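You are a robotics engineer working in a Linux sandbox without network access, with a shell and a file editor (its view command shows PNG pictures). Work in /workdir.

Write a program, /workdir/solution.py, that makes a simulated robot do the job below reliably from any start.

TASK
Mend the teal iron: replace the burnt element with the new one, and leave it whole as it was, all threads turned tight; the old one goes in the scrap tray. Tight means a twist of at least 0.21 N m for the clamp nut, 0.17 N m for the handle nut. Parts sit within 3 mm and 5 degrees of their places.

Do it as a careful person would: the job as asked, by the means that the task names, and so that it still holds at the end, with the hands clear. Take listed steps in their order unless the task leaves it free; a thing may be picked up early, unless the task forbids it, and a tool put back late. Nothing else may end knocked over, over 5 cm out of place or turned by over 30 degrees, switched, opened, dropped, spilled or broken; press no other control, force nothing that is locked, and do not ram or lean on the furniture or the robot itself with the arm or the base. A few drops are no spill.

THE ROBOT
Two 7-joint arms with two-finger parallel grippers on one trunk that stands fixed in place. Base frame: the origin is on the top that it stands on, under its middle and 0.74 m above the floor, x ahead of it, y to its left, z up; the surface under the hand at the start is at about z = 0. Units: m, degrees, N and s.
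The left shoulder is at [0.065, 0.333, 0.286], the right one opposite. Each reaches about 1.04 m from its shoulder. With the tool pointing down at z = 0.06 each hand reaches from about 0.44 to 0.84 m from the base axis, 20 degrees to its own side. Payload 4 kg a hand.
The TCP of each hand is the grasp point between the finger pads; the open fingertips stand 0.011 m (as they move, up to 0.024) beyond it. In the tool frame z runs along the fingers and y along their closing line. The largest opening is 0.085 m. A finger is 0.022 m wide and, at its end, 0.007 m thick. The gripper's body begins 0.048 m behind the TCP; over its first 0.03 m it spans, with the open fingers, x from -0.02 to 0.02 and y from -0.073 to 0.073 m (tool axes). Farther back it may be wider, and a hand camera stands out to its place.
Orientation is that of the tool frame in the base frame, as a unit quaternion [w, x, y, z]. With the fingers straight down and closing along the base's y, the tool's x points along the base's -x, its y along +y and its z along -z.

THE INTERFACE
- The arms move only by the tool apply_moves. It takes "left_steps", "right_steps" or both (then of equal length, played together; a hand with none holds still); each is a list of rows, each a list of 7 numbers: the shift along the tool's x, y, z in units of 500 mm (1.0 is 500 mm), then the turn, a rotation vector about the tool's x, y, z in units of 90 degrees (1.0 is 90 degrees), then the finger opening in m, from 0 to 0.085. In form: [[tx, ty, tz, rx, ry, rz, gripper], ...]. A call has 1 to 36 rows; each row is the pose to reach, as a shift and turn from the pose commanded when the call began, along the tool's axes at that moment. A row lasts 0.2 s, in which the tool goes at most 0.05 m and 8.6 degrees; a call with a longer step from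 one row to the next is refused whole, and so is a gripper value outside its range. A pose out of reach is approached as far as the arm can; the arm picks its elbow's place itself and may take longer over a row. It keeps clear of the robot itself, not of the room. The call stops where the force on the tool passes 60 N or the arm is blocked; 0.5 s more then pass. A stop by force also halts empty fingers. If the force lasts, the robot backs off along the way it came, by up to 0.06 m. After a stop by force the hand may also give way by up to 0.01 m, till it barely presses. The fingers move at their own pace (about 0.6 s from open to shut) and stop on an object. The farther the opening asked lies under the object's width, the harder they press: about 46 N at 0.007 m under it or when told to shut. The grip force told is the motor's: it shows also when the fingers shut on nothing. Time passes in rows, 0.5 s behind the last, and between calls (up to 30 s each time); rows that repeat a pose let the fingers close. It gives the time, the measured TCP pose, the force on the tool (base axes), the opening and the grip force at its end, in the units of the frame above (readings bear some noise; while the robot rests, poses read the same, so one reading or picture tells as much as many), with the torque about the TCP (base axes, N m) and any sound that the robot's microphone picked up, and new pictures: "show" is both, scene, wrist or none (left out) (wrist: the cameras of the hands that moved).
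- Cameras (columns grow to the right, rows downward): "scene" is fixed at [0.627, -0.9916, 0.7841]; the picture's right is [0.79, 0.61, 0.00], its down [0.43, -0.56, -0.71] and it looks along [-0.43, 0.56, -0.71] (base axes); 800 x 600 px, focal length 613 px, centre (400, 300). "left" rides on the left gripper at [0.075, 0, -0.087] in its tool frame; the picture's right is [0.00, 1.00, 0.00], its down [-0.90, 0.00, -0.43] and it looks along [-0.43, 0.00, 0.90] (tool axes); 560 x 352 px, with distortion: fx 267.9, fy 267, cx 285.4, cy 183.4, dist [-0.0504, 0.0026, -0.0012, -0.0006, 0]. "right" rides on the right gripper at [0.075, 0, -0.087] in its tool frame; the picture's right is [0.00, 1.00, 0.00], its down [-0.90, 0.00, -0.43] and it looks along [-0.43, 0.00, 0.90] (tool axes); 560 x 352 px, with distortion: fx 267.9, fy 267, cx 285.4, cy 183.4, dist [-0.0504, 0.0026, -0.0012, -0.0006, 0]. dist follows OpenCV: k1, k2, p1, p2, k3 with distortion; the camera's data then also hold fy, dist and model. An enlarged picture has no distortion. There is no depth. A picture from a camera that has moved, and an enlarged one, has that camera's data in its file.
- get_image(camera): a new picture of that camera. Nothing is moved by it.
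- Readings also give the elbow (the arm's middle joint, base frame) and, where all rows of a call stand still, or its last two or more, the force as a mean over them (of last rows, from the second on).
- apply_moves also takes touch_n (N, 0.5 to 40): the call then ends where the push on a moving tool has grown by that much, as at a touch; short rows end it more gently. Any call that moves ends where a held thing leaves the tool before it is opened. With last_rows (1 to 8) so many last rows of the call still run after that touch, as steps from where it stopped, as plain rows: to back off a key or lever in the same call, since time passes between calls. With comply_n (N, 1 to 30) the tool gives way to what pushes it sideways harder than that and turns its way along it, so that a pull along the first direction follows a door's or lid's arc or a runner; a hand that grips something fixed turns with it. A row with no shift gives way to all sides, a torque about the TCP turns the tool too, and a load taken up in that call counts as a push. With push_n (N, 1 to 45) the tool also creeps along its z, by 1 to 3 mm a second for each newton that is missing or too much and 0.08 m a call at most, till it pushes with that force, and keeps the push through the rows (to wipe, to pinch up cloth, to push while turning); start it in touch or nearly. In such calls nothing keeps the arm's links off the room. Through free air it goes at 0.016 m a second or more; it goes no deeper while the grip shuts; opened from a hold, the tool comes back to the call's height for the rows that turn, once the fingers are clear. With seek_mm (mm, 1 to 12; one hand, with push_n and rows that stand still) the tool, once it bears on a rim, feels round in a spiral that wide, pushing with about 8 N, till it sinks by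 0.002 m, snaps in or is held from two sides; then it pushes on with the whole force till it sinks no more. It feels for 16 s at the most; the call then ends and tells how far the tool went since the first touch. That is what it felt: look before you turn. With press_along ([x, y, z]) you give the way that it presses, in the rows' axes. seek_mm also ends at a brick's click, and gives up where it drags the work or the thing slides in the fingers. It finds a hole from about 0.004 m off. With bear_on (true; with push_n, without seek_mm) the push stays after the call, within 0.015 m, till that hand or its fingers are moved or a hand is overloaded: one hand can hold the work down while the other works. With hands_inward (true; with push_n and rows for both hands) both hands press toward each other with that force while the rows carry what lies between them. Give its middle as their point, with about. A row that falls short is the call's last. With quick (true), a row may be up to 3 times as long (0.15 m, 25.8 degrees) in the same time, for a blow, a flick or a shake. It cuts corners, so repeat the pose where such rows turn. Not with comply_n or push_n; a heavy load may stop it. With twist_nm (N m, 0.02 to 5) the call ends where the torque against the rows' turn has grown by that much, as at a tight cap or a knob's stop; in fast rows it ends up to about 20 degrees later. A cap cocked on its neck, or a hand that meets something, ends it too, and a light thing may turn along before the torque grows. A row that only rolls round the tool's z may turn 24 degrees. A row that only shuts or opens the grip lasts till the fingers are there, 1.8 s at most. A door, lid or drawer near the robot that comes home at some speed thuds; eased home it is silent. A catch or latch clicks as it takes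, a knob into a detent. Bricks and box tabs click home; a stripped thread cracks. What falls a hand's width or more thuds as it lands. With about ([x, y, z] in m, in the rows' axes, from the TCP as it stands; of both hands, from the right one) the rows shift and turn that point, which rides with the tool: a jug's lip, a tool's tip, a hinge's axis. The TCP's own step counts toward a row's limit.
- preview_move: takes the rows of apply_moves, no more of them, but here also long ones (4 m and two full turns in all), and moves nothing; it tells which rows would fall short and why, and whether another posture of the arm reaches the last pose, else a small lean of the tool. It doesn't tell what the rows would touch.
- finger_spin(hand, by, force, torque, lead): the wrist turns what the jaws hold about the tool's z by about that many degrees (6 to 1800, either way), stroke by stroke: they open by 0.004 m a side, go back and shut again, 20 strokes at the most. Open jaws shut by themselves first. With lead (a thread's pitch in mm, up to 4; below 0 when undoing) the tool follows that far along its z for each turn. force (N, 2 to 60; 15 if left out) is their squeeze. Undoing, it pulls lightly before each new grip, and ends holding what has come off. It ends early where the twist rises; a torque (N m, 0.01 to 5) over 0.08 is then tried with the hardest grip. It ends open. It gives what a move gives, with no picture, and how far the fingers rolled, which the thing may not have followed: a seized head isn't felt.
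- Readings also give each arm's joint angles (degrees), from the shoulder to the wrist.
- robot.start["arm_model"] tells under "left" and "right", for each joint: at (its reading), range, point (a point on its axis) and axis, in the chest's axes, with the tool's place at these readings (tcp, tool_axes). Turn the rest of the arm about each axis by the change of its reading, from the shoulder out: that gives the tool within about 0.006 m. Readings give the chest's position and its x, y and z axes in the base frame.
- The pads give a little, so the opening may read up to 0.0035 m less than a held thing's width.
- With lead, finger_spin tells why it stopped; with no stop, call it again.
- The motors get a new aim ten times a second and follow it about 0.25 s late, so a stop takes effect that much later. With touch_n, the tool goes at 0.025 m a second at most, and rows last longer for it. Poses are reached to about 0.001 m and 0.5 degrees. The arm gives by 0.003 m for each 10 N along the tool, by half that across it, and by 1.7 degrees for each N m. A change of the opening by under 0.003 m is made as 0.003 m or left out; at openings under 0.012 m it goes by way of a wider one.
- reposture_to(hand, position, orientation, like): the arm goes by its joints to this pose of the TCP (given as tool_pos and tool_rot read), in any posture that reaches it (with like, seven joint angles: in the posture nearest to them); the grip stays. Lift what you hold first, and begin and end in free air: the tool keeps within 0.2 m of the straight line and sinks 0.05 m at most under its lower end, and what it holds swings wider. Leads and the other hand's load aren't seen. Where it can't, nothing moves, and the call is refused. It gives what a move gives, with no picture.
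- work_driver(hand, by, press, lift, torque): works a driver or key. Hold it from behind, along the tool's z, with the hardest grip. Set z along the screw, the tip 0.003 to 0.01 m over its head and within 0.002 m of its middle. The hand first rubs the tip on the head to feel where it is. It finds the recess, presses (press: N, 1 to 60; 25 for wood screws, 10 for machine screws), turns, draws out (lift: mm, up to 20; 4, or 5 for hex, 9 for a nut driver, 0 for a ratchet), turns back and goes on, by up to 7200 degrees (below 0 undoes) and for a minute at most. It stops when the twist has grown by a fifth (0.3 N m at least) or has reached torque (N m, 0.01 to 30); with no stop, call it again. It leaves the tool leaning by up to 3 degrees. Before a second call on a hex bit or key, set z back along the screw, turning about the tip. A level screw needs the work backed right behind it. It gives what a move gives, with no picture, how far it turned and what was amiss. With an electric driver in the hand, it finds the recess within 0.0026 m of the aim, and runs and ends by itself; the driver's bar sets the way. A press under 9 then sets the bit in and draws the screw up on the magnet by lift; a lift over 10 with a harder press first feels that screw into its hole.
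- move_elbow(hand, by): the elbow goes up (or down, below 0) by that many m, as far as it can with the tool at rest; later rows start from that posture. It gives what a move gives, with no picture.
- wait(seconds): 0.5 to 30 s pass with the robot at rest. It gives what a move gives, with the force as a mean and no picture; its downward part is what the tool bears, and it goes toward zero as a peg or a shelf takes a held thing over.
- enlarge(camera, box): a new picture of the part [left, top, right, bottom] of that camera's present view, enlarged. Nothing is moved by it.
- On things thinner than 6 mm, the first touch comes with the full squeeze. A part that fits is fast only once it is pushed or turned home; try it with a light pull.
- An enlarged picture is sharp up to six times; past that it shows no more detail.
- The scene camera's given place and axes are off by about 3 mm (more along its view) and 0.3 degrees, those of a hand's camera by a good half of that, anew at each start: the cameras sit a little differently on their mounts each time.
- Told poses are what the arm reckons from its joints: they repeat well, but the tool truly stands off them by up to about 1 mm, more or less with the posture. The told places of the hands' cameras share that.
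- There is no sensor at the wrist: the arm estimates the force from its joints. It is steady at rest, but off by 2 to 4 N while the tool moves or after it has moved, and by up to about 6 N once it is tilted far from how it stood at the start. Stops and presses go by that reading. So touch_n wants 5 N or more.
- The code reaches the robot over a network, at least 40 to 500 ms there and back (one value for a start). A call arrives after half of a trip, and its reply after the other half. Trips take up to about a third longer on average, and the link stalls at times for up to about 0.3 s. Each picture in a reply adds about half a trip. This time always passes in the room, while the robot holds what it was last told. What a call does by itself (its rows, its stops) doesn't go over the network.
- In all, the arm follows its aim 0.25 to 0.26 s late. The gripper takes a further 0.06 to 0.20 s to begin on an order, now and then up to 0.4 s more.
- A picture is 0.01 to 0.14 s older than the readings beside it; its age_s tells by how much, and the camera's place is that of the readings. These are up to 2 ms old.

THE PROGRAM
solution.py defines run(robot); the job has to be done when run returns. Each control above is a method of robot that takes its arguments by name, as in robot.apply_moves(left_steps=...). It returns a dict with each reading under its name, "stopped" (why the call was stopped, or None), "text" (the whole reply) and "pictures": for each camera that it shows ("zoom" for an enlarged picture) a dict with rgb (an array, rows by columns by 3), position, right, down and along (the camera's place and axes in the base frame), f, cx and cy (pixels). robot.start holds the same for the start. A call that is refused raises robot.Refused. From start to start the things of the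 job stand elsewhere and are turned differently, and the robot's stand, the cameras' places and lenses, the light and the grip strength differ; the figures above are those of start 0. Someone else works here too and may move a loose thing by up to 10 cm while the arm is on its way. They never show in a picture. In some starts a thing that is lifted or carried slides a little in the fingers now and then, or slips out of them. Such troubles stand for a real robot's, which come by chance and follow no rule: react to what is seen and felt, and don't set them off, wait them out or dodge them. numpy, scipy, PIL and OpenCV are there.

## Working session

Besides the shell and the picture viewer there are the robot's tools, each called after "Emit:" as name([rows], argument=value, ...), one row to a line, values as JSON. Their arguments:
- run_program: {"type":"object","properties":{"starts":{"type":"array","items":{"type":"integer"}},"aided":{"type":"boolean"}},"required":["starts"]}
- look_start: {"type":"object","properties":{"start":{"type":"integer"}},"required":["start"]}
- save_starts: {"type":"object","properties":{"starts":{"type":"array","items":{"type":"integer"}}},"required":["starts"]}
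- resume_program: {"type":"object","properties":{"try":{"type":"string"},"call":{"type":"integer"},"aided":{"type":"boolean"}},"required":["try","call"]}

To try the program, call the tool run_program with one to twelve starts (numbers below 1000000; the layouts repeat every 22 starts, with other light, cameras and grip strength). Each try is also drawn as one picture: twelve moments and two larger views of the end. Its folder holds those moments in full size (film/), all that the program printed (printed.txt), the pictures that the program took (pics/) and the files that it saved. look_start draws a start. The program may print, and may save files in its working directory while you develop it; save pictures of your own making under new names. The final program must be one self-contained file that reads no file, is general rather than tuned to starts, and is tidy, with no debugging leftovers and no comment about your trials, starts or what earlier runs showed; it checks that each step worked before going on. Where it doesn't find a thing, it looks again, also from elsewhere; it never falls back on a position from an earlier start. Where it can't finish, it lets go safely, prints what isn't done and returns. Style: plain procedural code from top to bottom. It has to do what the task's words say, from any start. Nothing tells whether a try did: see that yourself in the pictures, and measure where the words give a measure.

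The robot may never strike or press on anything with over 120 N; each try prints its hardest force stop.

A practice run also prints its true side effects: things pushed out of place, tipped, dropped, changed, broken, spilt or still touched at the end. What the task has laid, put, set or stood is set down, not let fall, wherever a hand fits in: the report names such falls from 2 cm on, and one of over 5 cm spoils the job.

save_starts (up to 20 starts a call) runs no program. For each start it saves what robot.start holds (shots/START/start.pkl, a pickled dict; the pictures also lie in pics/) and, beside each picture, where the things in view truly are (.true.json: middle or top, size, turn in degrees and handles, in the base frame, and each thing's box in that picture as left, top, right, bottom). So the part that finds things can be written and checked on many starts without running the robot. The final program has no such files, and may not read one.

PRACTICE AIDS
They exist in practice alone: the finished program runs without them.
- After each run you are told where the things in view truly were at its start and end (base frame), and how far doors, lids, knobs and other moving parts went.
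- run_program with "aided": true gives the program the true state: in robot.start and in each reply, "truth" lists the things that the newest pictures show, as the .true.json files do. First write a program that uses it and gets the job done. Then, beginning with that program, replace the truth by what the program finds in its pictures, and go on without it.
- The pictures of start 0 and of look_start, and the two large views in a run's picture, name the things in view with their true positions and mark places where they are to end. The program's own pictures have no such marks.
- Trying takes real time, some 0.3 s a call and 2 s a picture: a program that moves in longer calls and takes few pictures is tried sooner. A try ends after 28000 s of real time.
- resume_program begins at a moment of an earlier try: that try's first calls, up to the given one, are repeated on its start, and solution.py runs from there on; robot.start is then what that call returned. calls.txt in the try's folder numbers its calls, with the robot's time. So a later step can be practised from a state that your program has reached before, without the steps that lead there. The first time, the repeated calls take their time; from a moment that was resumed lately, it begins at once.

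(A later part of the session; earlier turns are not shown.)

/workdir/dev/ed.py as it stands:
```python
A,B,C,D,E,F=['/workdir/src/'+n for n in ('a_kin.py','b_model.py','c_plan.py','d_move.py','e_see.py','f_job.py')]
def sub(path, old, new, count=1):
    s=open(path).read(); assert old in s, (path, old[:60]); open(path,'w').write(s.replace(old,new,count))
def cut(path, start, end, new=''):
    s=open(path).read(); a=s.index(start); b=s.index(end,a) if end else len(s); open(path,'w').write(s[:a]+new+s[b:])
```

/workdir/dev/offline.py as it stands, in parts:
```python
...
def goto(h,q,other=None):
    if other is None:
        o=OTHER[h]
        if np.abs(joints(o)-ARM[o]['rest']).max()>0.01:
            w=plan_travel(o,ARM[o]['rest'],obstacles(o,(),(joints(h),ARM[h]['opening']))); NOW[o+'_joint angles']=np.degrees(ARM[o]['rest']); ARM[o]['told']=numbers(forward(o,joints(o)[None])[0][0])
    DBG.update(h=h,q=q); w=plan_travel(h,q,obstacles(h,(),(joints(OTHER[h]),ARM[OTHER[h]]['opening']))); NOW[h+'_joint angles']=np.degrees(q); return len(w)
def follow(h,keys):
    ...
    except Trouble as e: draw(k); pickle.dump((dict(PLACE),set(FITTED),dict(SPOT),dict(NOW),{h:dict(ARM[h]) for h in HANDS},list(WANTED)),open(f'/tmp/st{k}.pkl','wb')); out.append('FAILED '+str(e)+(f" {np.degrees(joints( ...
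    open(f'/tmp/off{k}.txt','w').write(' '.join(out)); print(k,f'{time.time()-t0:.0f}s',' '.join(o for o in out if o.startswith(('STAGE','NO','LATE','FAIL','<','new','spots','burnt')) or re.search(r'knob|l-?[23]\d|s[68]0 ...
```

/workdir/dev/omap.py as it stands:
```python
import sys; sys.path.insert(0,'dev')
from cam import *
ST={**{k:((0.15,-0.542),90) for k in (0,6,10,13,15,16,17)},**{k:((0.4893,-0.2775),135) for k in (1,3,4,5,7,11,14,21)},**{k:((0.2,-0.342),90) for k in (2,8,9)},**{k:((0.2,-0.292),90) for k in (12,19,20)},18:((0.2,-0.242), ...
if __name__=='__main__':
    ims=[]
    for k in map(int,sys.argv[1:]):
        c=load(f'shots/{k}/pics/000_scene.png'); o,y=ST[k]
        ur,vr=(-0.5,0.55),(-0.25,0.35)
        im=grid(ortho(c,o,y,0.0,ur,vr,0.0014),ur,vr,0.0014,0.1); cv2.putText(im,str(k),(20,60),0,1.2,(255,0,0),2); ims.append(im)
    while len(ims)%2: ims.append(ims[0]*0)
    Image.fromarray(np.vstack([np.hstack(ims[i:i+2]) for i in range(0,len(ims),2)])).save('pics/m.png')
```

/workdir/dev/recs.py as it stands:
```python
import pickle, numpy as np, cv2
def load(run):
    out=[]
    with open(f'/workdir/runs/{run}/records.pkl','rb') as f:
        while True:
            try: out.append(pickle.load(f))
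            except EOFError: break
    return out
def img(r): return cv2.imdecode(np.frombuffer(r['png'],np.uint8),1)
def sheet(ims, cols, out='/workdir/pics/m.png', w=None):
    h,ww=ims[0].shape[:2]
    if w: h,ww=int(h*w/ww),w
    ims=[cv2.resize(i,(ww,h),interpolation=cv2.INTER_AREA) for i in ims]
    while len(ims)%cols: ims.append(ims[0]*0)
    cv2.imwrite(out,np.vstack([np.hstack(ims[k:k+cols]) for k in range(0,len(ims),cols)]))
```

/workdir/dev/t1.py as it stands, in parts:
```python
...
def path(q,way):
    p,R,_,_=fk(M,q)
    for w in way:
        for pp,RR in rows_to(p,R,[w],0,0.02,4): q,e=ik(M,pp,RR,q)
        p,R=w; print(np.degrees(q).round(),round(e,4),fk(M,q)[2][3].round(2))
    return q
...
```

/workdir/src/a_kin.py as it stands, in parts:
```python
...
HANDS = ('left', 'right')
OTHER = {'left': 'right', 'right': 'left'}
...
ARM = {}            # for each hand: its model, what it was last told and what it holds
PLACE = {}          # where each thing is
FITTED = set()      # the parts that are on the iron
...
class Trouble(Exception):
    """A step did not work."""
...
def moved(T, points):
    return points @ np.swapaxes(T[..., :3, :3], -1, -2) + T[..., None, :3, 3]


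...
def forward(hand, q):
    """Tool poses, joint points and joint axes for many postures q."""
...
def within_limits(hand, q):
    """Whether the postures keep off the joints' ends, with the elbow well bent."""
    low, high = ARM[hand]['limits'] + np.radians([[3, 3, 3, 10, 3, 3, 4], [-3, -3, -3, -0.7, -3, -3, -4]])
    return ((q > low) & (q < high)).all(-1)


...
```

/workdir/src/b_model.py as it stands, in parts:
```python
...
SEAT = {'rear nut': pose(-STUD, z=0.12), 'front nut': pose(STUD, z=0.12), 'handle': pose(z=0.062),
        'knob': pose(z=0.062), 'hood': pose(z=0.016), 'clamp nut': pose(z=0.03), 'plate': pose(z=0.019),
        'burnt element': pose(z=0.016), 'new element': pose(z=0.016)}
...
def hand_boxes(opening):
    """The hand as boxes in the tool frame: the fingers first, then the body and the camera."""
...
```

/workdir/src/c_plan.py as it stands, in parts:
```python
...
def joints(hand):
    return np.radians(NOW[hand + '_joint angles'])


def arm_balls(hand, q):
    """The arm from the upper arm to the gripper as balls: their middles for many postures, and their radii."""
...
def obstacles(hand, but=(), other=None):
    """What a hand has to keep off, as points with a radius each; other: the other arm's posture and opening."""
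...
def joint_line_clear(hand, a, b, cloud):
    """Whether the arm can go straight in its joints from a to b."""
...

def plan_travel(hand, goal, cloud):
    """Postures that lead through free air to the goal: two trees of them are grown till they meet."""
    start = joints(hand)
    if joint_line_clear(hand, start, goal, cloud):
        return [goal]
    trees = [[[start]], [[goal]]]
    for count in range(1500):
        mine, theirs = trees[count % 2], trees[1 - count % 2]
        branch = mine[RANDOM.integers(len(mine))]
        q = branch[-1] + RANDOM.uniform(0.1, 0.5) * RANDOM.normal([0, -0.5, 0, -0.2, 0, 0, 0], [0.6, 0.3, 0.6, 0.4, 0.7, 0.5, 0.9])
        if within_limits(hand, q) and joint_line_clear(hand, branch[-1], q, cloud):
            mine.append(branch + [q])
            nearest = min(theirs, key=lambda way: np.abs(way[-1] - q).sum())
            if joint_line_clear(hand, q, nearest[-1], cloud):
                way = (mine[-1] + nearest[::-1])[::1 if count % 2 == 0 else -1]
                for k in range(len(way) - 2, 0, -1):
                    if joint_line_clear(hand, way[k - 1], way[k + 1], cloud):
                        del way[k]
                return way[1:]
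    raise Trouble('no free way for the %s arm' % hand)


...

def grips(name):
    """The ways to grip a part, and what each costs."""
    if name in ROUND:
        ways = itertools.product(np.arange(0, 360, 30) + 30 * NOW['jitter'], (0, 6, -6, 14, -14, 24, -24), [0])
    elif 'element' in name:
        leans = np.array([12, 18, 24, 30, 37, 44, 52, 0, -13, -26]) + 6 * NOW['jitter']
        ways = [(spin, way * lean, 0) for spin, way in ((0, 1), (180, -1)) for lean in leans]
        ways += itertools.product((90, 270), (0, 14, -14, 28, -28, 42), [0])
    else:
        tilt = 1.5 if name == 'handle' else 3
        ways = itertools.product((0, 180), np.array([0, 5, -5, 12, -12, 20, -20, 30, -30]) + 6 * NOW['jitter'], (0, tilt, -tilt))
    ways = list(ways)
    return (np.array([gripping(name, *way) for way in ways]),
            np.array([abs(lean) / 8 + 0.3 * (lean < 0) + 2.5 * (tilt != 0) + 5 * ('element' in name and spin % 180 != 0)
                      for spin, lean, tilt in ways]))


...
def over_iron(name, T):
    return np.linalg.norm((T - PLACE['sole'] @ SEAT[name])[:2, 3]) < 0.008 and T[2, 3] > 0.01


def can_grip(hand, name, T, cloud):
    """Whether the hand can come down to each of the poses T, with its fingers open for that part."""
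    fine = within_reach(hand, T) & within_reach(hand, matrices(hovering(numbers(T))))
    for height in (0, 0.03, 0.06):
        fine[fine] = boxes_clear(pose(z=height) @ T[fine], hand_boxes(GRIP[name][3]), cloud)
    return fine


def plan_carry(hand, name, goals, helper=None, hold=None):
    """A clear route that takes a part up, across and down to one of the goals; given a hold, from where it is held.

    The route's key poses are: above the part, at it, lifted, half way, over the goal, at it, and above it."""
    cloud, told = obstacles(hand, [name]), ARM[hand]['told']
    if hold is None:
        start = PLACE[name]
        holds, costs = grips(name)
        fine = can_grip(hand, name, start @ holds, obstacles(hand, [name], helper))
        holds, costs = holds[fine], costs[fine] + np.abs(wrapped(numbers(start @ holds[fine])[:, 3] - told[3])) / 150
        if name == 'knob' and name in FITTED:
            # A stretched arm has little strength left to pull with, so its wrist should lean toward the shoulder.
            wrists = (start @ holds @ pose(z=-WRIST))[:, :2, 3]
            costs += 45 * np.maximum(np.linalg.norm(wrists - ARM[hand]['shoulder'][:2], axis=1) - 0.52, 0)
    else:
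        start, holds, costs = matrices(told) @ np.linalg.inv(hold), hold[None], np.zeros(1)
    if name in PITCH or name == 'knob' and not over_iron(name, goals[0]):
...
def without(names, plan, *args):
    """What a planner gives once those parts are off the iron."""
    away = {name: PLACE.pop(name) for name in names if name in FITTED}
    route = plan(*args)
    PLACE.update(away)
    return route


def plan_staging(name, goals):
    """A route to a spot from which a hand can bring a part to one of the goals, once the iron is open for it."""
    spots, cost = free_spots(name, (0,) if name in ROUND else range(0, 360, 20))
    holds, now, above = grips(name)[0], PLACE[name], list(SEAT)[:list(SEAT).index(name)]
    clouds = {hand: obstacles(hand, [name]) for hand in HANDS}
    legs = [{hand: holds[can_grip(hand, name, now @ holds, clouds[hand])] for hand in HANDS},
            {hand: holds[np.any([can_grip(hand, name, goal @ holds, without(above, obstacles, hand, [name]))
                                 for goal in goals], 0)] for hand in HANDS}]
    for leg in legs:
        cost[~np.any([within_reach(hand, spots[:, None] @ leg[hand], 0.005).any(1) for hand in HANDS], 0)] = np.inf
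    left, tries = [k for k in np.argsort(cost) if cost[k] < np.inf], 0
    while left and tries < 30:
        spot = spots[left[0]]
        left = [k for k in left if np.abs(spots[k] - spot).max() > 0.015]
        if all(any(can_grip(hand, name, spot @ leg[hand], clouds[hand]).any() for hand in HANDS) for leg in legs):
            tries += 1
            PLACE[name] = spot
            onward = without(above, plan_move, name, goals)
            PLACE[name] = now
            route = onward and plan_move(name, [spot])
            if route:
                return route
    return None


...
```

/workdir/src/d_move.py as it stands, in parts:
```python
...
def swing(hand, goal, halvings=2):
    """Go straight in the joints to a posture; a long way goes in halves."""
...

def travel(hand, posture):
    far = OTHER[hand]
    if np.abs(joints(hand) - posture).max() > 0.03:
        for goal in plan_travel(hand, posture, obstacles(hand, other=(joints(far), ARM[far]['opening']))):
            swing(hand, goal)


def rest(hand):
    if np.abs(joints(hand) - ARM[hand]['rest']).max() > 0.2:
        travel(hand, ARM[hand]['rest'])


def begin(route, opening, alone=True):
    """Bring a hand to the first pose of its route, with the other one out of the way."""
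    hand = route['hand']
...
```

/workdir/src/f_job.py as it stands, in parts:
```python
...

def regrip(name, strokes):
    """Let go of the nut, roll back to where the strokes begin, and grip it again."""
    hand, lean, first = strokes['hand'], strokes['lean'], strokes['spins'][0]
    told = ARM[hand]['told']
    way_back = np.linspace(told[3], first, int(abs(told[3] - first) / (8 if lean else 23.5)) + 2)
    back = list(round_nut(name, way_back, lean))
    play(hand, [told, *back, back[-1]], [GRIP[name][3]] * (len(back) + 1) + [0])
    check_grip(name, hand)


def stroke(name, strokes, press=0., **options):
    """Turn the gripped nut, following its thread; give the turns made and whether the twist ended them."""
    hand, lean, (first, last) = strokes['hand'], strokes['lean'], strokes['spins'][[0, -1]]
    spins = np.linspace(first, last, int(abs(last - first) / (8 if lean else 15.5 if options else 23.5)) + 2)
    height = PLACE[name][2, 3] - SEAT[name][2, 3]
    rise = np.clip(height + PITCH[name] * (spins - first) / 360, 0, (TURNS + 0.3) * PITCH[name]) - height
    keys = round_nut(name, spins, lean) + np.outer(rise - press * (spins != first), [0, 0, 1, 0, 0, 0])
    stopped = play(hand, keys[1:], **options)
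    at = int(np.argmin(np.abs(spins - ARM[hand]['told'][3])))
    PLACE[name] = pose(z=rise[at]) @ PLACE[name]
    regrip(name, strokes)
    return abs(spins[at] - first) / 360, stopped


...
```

View /workdir/pics/m.png

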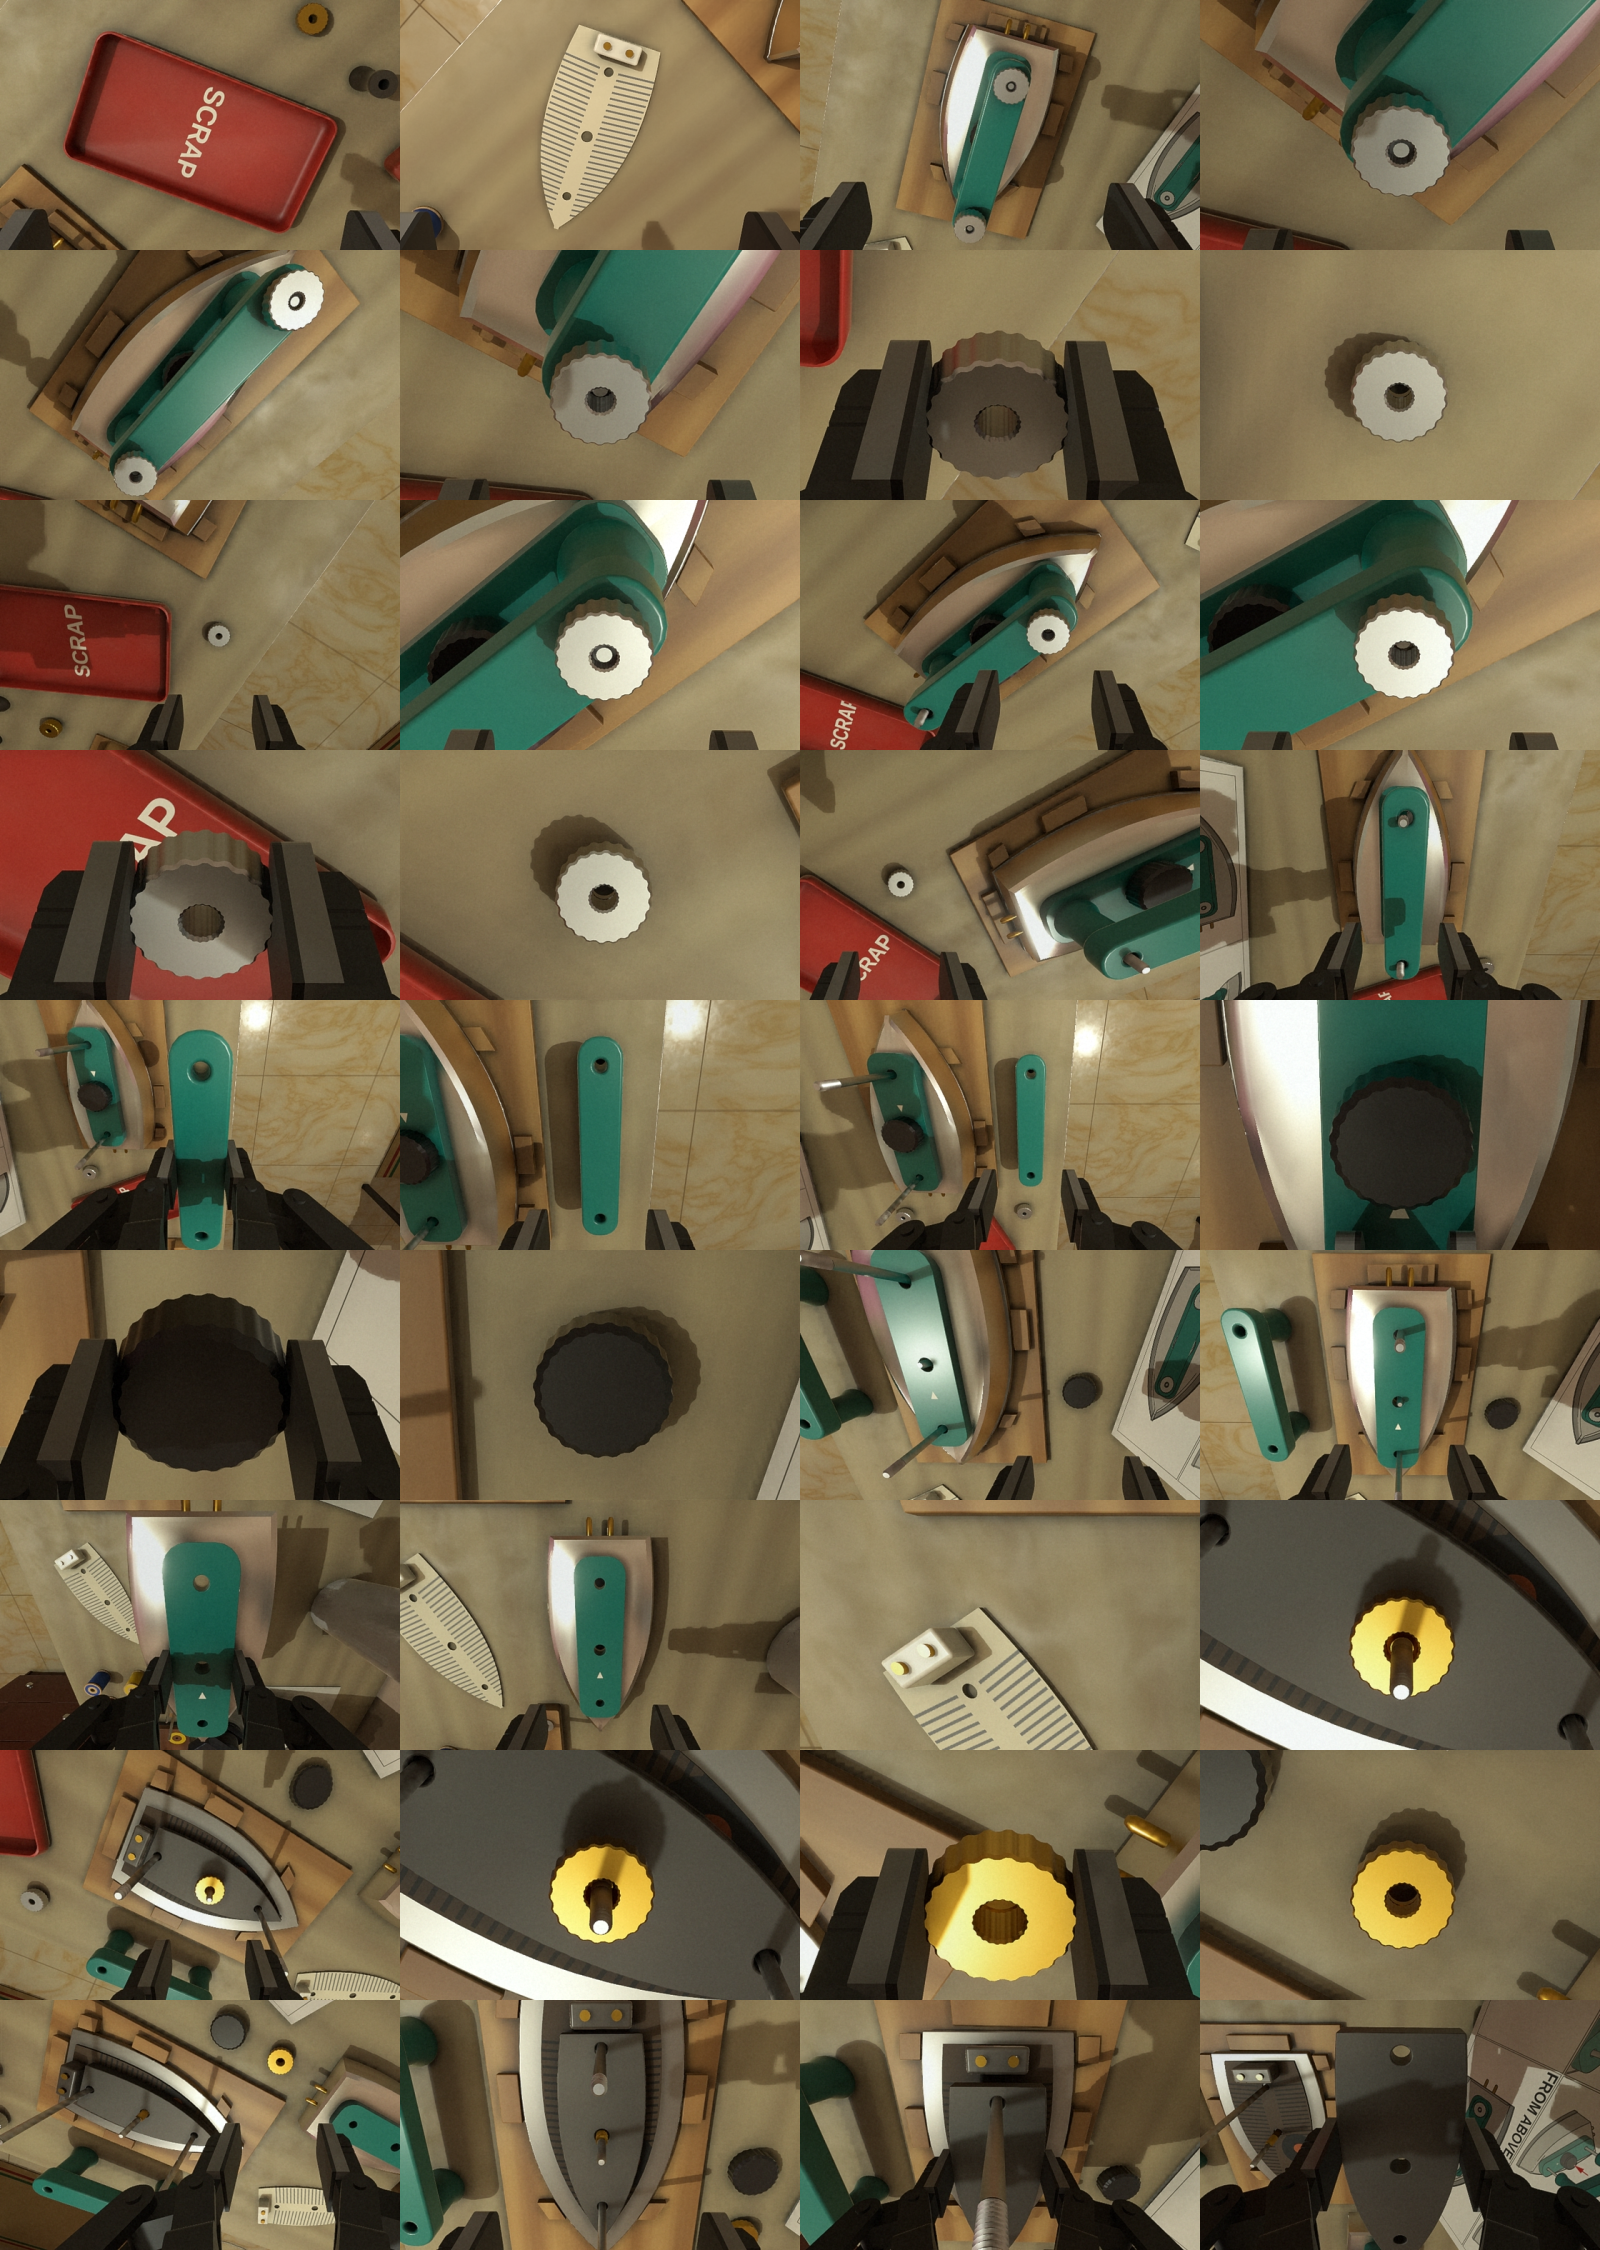

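```bash
cd /workdir && f() { grep -B$3 -A$4 "$2" runs/033_start$1/log.txt | grep -v "repos0" | cut -c1-170 | sed 's/\[.head pan.*//; s/ q\[[^]]*\]//; s/ T-*0\.[0-9]*//'; echo; }; f 24 "slipped out" 4 8; f 28 "handle has slipped" 4 0;  f 30 "hood has slipped" 4 8; f 30 "clings" 9 0; f 32 "not close on the new" 7 9; f 24 "not close on the knob" 0 7
```

```text
209 [583] l apply4 {'touch_n': 6} p[0.201, -0.3428, 0.1215] a[89.0, -0.0, 180.0] F[0.4, 0.3, 1.3] w0.0416  
210 [585] l apply1  p[0.201, -0.3428, 0.1217] a[89.0, -0.0, 180.0] F[1.1, 1.2, 0.2] w0.029  
## [585] lift handle
211 [587] l apply5 {'touch_n': 10} p[0.201, -0.3433, 0.1609] a[89.0, 0.0, 180.0] F[0.7, 0.6, 0.2] w0.0 row 3 (left hand): the held th
>> PRINT the handle has slipped out of the fingers
## [587] free_hands
212 [588] l apply1  p[0.201, -0.3433, 0.1607] a[89.0, 0.0, 180.0] F[0.1, 0.4, 0.4] w0.0119  
213 [590] l apply4  p[0.2007, -0.3434, 0.22] a[89.0, -0.0, 180.0] F[1.0, 0.1, -0.5] w0.0119  
215 [594] l apply1  p[0.2012, -0.2598, 0.2446] a[90.0, 4.0, 180.0] F[-0.1, 0.4, 1.5] w0.0119  
   truth handle [0.2, -0.342, 0.091] 89.0 0 off [ -1.253    1.3871 -39.0627]
   truth handle [0.2, -0.342, 0.091] 89.0 0 off [0. 0. 0.]
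## [594] plan_route handle bench
--
661 [1587] l apply6 {'touch_n': 6} p[0.3398, -0.1102, 0.0584] a[-90.0, 0.0, 180.0] F[0.6, -0.1, 0.1] w0.0535  
662 [1589] l apply1  p[0.3401, -0.1107, 0.0588] a[-90.0, 0.0, 180.0] F[0.1, -0.9, 0.3] w0.0419  
## [1589] lift hood
663 [1591] l apply8 {'touch_n': 10} p[0.3399, -0.1108, 0.1006] a[-90.0, -0.0, 180.0] F[-0.5, -0.6, 0.8] w0.0185 row 3 (left hand): the 
>> PRINT the hood has slipped out of the fingers
## [1591] free_hands
664 [1592] l apply1  p[0.3398, -0.1107, 0.1004] a[-90.0, 0.0, 180.0] F[0.4, 0.1, 1.7] w0.0307  
665 [1594] l apply4  p[0.34, -0.1106, 0.1701] a[-90.0, 0.0, 180.0] F[1.2, -0.3, 1.3] w0.0307  
667 [1597] l apply1  p[0.3397, -0.1385, 0.2593] a[-90.0, -10.0, 180.0] F[1.8, -0.2, 1.7] w0.0307  
   truth hood [0.345, -0.109, 0.023] 86.0 0 off [  4.6545  -2.1905 -41.7649]
   truth hood [0.345, -0.109, 0.023] 86.0 0 off [0. 0. 0.]
## [1597] plan_route hood iron

629 [1746] r apply6 {'touch_n': 6} p[0.25, -0.7733, 0.0599] a[-90.0, 0.0, 180.0] F[-0.1, -1.5, 0.1] w0.0421  
630 [1748] r apply1  p[0.2499, -0.7732, 0.0597] a[-90.0, 0.0, 180.0] F[-0.1, -1.1, 0.1] w0.0289  
## [1748] lift handle
631 [1751] r apply8 {'touch_n': 10} p[0.2499, -0.7736, 0.1066] a[-90.0, 0.0, 180.0] F[0.5, -2.1, -1.1] w0.0 row 3 (right hand): the 
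>> PRINT the handle has slipped out of the fingers
--
  File "solution.py", line 771, in glide
    return play(hand, divided(np.array([[ARM[hand]['told'], *keys]]), step, turn)[0, 1:], opening, **options)
  File "solution.py", line 760, in play
    raise Dropped('the %s has slipped out of the fingers' % arm['part'])
<run_path>.Dropped: the handle has slipped out of the fingers

728 [1738] l apply6 {'touch_n': 6} p[0.0896, -0.1331, 0.0585] a[30.0, 0.0, 180.0] F[-0.5, 3.2, 2.7] w0.0543  
729 [1740] l apply1  p[0.0896, -0.1329, 0.0589] a[30.0, 0.0, 180.0] F[-0.3, 3.6, 2.9] w0.0421  
## [1740] lift hood
730 [1746] l apply8 {'touch_n': 10} p[0.0893, -0.1332, 0.2042] a[30.0, 0.0, 180.0] F[-2.6, 2.1, 2.5] w0.0316 row 8 (left hand): th
>> PRINT the hood has slipped out of the fingers
## [1746] free_hands
731 [1748] l apply1  p[0.0893, -0.1333, 0.2041] a[30.0, 0.0, 180.0] F[-1.9, 2.5, 2.0] w0.0435  
735 [1755] l apply1  p[0.1132, -0.1202, 0.2598] a[30.0, -10.0, 180.0] F[-0.2, 1.6, 3.0] w0.0435  
   truth hood [0.069, -0.126, 0.023] 58.0 0 off [ -22.3362    3.9518 -145.3649]
   truth hood [0.069, -0.126, 0.023] 58.0 0 off [0. 0. 0.]

## [964] part_plate
370 [965] l apply5 {'touch_n': 5} p[0.1987, -0.351, 0.0358] a[-90.0, -5.0, 180.0] F[-1.5, 3.6, 4.1] w0.0699  
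371 [967] l apply1  p[0.1988, -0.3523, 0.0394] a[-90.0, -5.0, 180.0] F[-2.0, 2.7, 8.4] w0.0581  
372 [968] l apply2  p[0.1993, -0.3499, 0.0588] a[-90.0, -5.0, 180.0] F[-1.8, 0.3, -3.8] w0.0581  
>> stick {'name': 'burnt element', 'centre': [0.199, -0.336, 0.049], 'size': [0.175, 0.081, 0.023], 'yaw': 90.0, 'tilt': 0, 'foot_top_z': [0.038, 0.061]}
## [968] lay_down plate left
374 [970] l apply1 {'touch_n': 6} p[0.1989, -0.3511, 0.0467] a[-90.0, -5.0, 180.0] F[-0.9, 1.5, -3.8] w0.0581  
375 [972] l apply9 {'touch_n': 6} p[0.1989, -0.3515, 0.0393] a[-90.0, -5.0, 180.0] F[-0.8, 2.4, -0.6] w0.0581 row 7 (left hand): TOUCH 
376 [973] l apply1  p[0.1989, -0.3517, 0.0395] a[-90.0, -5.0, 180.0] F[-1.2, 3.2, 1.5] w0.0697  
>> PRINT the burnt element clings to the plate

424 [1088] r apply1  p[0.2203, -0.3771, 0.1699] a[90.0, -30.0, 180.0] F[-0.6, -2.1, 0.2] w0.0497  
   truth new element [0.22, -0.29, 0.012] 90.0 0 off [0. 0. 0.]
426 [1090] r apply1  p[0.2204, -0.377, 0.1699] a[90.0, -30.0, 180.0] F[-0.7, -2.1, 0.0] w0.0497  
427 [1096] r apply7 {'touch_n': 6} p[0.2197, -0.3771, 0.0299] a[90.0, -30.0, 180.0] F[-0.8, -0.7, 1.8] w0.0497  
428 [1098] r apply1  p[0.2197, -0.3771, 0.0298] a[90.0, -30.0, 180.0] F[-0.7, -0.7, 2.0] w0.0  
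>> PRINT the fingers did not close on the new element
## [1098] free_hands
429 [1099] r apply1  p[0.2197, -0.3771, 0.0298] a[90.0, -30.0, 180.0] F[-0.8, -0.4, 2.1] w0.012  
430 [1101] r apply7  p[0.2195, -0.377, 0.17] a[90.0, -30.0, 180.0] F[0.0, -0.3, -2.3] w0.012  
435 [1118] l apply1  p[0.2334, -0.3164, 0.2595] a[-60.0, -11.0, 180.0] F[1.2, 2.0, 1.7] w0.012  
   truth new element [0.281, -0.289, 0.012] 92.0 0 off [61.0698  1.0012  0.    ]

>> PRINT the fingers did not close on the knob
## [1650] free_hands
693 [1652] l apply1  p[0.1398, -0.1696, 0.025] a[-89.0, 0.0, 180.0] F[1.7, 1.0, 0.7] w0.0119  
694 [1654] l apply8  p[0.1399, -0.1703, 0.1707] a[-89.0, 0.0, 180.0] F[0.8, -0.7, 0.8] w0.0119  
696 [1656] l apply1  p[0.1402, -0.1978, 0.2592] a[-90.0, -10.0, 180.0] F[1.2, -0.1, 0.9] w0.0119  
   truth knob [0.139, -0.078, 0.007] 92.0 0 off [-1. 92.  0.]
   truth knob [0.139, -0.078, 0.007] 92.0 0 off [0. 0. 0.]
```

```bash
cd /workdir && python - <<'E'
import sys; sys.path.insert(0,'dev')
from ed import *
# symmetrical strokes
sub(F,'''def regrip(name, strokes):
    """Let go of the nut, roll back to where the strokes begin, and grip it again."""''','''def regrip(name, strokes, step):
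    """Let go of the nut, roll back at the same pace to where the strokes begin, and grip it again."""''')
sub(F,"int(abs(told[3] - first) / (8 if lean else 23.5)) + 2)","int(abs(told[3] - first) / step) + 2)")
sub(F,"""    spins = np.linspace(first, last, int(abs(last - first) / (8 if lean else 15.5 if options else 23.5)) + 2)
""","""    step = 8 if lean else 15.5 if options else 23.5
    spins = np.linspace(first, last, int(abs(last - first) / step) + 2)
""")
sub(F,"    regrip(name, strokes)\n","    regrip(name, strokes, step)\n")
sub(A,'''    """Whether the postures keep off the joints' ends, with the elbow well bent."""
    low, high = ARM[hand]['limits'] + np.radians([[3, 3, 3, 10, 3, 3, 4], [-3, -3, -3, -0.7, -3, -3, -4]])
    return ((q > low) & (q < high)).all(-1)''','''    """Whether the postures keep off the joints' ends, with the elbow well bent and not far behind the shoulder."""
    low, high = ARM[hand]['limits'] + np.radians([[3, 3, 3, 10, 3, 3, 4], [-3, -3, -3, -0.7, -3, -3, -4]])
    return ((q > low) & (q < high)).all(-1) & (q[..., 1] > -0.3)''')
sub(C,'''def plan_travel(hand, goal, cloud):
    """Postures that lead through free air to the goal: two trees of them are grown till they meet."""
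    start = joints(hand)
''','''def eased(hand, cloud):
    """The obstacles with no wider margins than the arm has from them now."""
    points, radii = cloud
    middles, sizes = arm_balls(hand, joints(hand)[None])
    low, high = hand_boxes(ARM[hand]['opening']).transpose(1, 0, 2)
    local = moved(np.linalg.inv(forward(hand, joints(hand)[None])[0][0]), points)[:, None]
    gaps = np.c_[np.linalg.norm(points[:, None] - middles, axis=2) - sizes,
                 np.linalg.norm(np.maximum(np.maximum(low - local, local - high), 0), axis=2)].min(1)
    return points[gaps > 0.003], np.minimum(radii, gaps - 0.003)[gaps > 0.003].astype(np.float32)


def plan_travel(hand, goal, cloud):
    """Postures that lead through free air to the goal: two trees of them are grown till they meet."""
    start = joints(hand)
''')
cut(D,"def travel(hand, posture):","def rest(hand):",'''def travel(hand, posture):
    """Go to a posture through free air, planning anew wherever the arm has left the planned way."""
    far, way = OTHER[hand], [posture] if np.abs(joints(hand) - posture).max() > 0.03 else []
    for _ in range(20):
        if not way:
            return
        cloud = eased(hand, obstacles(hand, other=(joints(far), ARM[far]['opening'])))
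        if not joint_line_clear(hand, joints(hand), way[0], cloud):
            way = plan_travel(hand, posture, cloud)
        swing(hand, way.pop(0))
    raise Trouble('the %s arm does not get there' % hand)


''')
sub(C,'''def grips(name):
    """The ways to grip a part, and what each costs."""''','''def grips(name, by_studs=False):
    """The ways to grip a part, and what each costs; no finger fits between an element's block and the stud."""''')
sub(C,"        ways += itertools.product((90, 270), (0, 14, -14, 28, -28, 42), [0])","        ways += [] if by_studs else itertools.product((90, 270), (0, 14, -14, 28, -28, 42), [0])")
sub(C,"        holds, costs = grips(name)\n        fine = can_grip(hand, name, start @ holds","        holds, costs = grips(name, name in FITTED or over_iron(name, goals[0]))\n        fine = can_grip(hand, name, start @ holds")
cut(C,"    holds, now, above = grips(name)[0]","    for leg in legs:",'''    now, above = PLACE[name], list(SEAT)[:list(SEAT).index(name)]
    first, second = grips(name, name in FITTED)[0], grips(name, over_iron(name, goals[0]))[0]
    clouds = {hand: obstacles(hand, [name]) for hand in HANDS}
    legs = [{hand: first[can_grip(hand, name, now @ first, clouds[hand])] for hand in HANDS},
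            {hand: second[np.any([can_grip(hand, name, goal @ second, without(above, obstacles, hand, [name]))
                                  for goal in goals], 0)] for hand in HANDS}]
''')
s=open('dev/offline.py').read()
s=s.replace("w=plan_travel(h,q,obstacles(h,(),(joints(OTHER[h]),ARM[OTHER[h]]['opening'])))","w=plan_travel(h,q,eased(h,obstacles(h,(),(joints(OTHER[h]),ARM[OTHER[h]]['opening']))))").replace("r'knob|l-?","r'l-?")
open('dev/offline.py','w').write(s)
E
(OMP_NUM_THREADS=1 nohup python dev/offline.py 0 1 2 3 4 5 6 7 8 9 10 11 12 13 14 15 16 17 18 19 20 21 > /tmp/o1.txt 2>&1 &) ; python - <<'E'
import sys; sys.path.insert(0,'dev')
from recs import *
ims=[]
for s in (23,24,28,34,40,43):
    R=load(f'033_start{s}')
    ims+=[cv2.resize(img(R[6]),(533,400)), cv2.resize(img(R[7]),(533,400)), cv2.resize(img(R[8]),(533,400))]
sheet(ims,3)
E
```

```text
(no output)
```

View /workdir/pics/m.png

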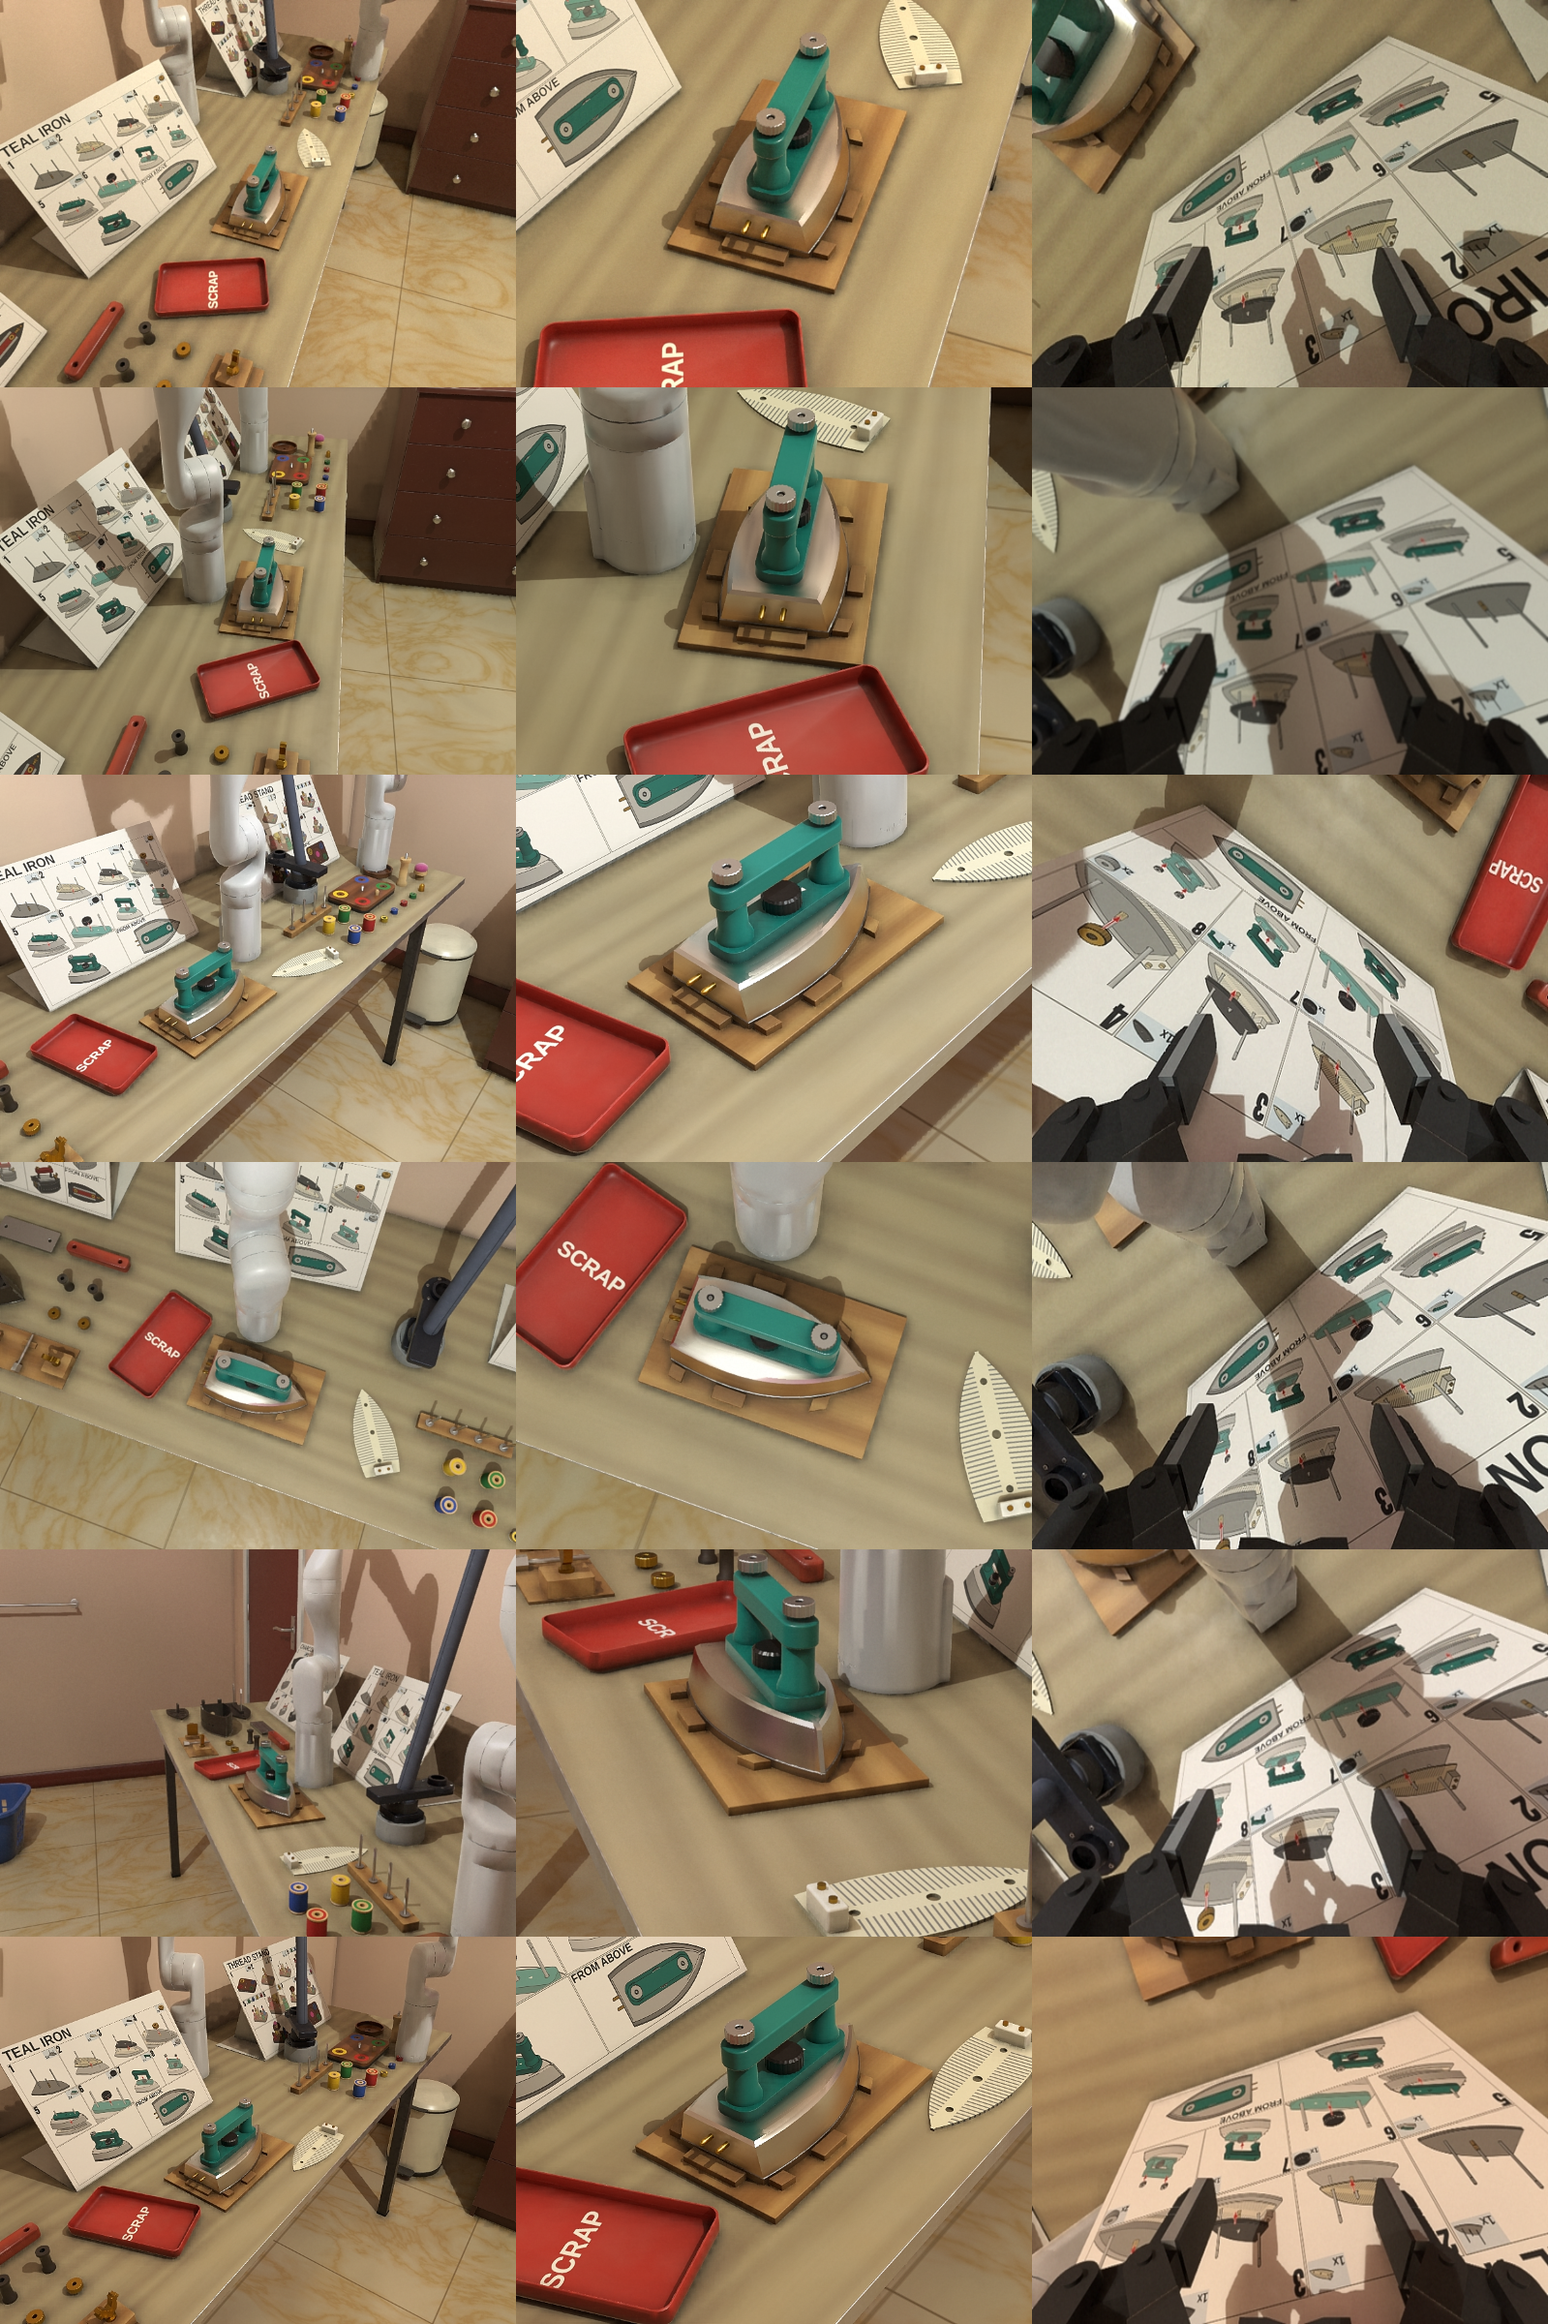

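```bash
cd /workdir && cat > /tmp/z.py <<'E'
import sys; sys.path.insert(0,'/workdir/dev')
from recs import *
R=load('033_start43'); Q=load('033_start30')
def pick(R,kind,name,k=0): return [r for r in R if r['kind']==kind and r['name']==name][k]
ims=[img(R[0]),img(R[2]),img(Q[4]),img(pick(R,'sight','burnt element')),img(pick(R,'held','burnt element')),img(pick(R,'sight','new element',1)),img(pick(R,'held','new element')),img(pick(Q,'held','burnt element')),img(pick(Q,'stick','burnt element',0)),img(pick(Q,'stick','burnt element',1)),img(pick(R,'held','handle',1)),img(pick(R,'held','plate',1))]
sheet(ims,3)
E
python /tmp/z.py
```

```text
(no output)
```

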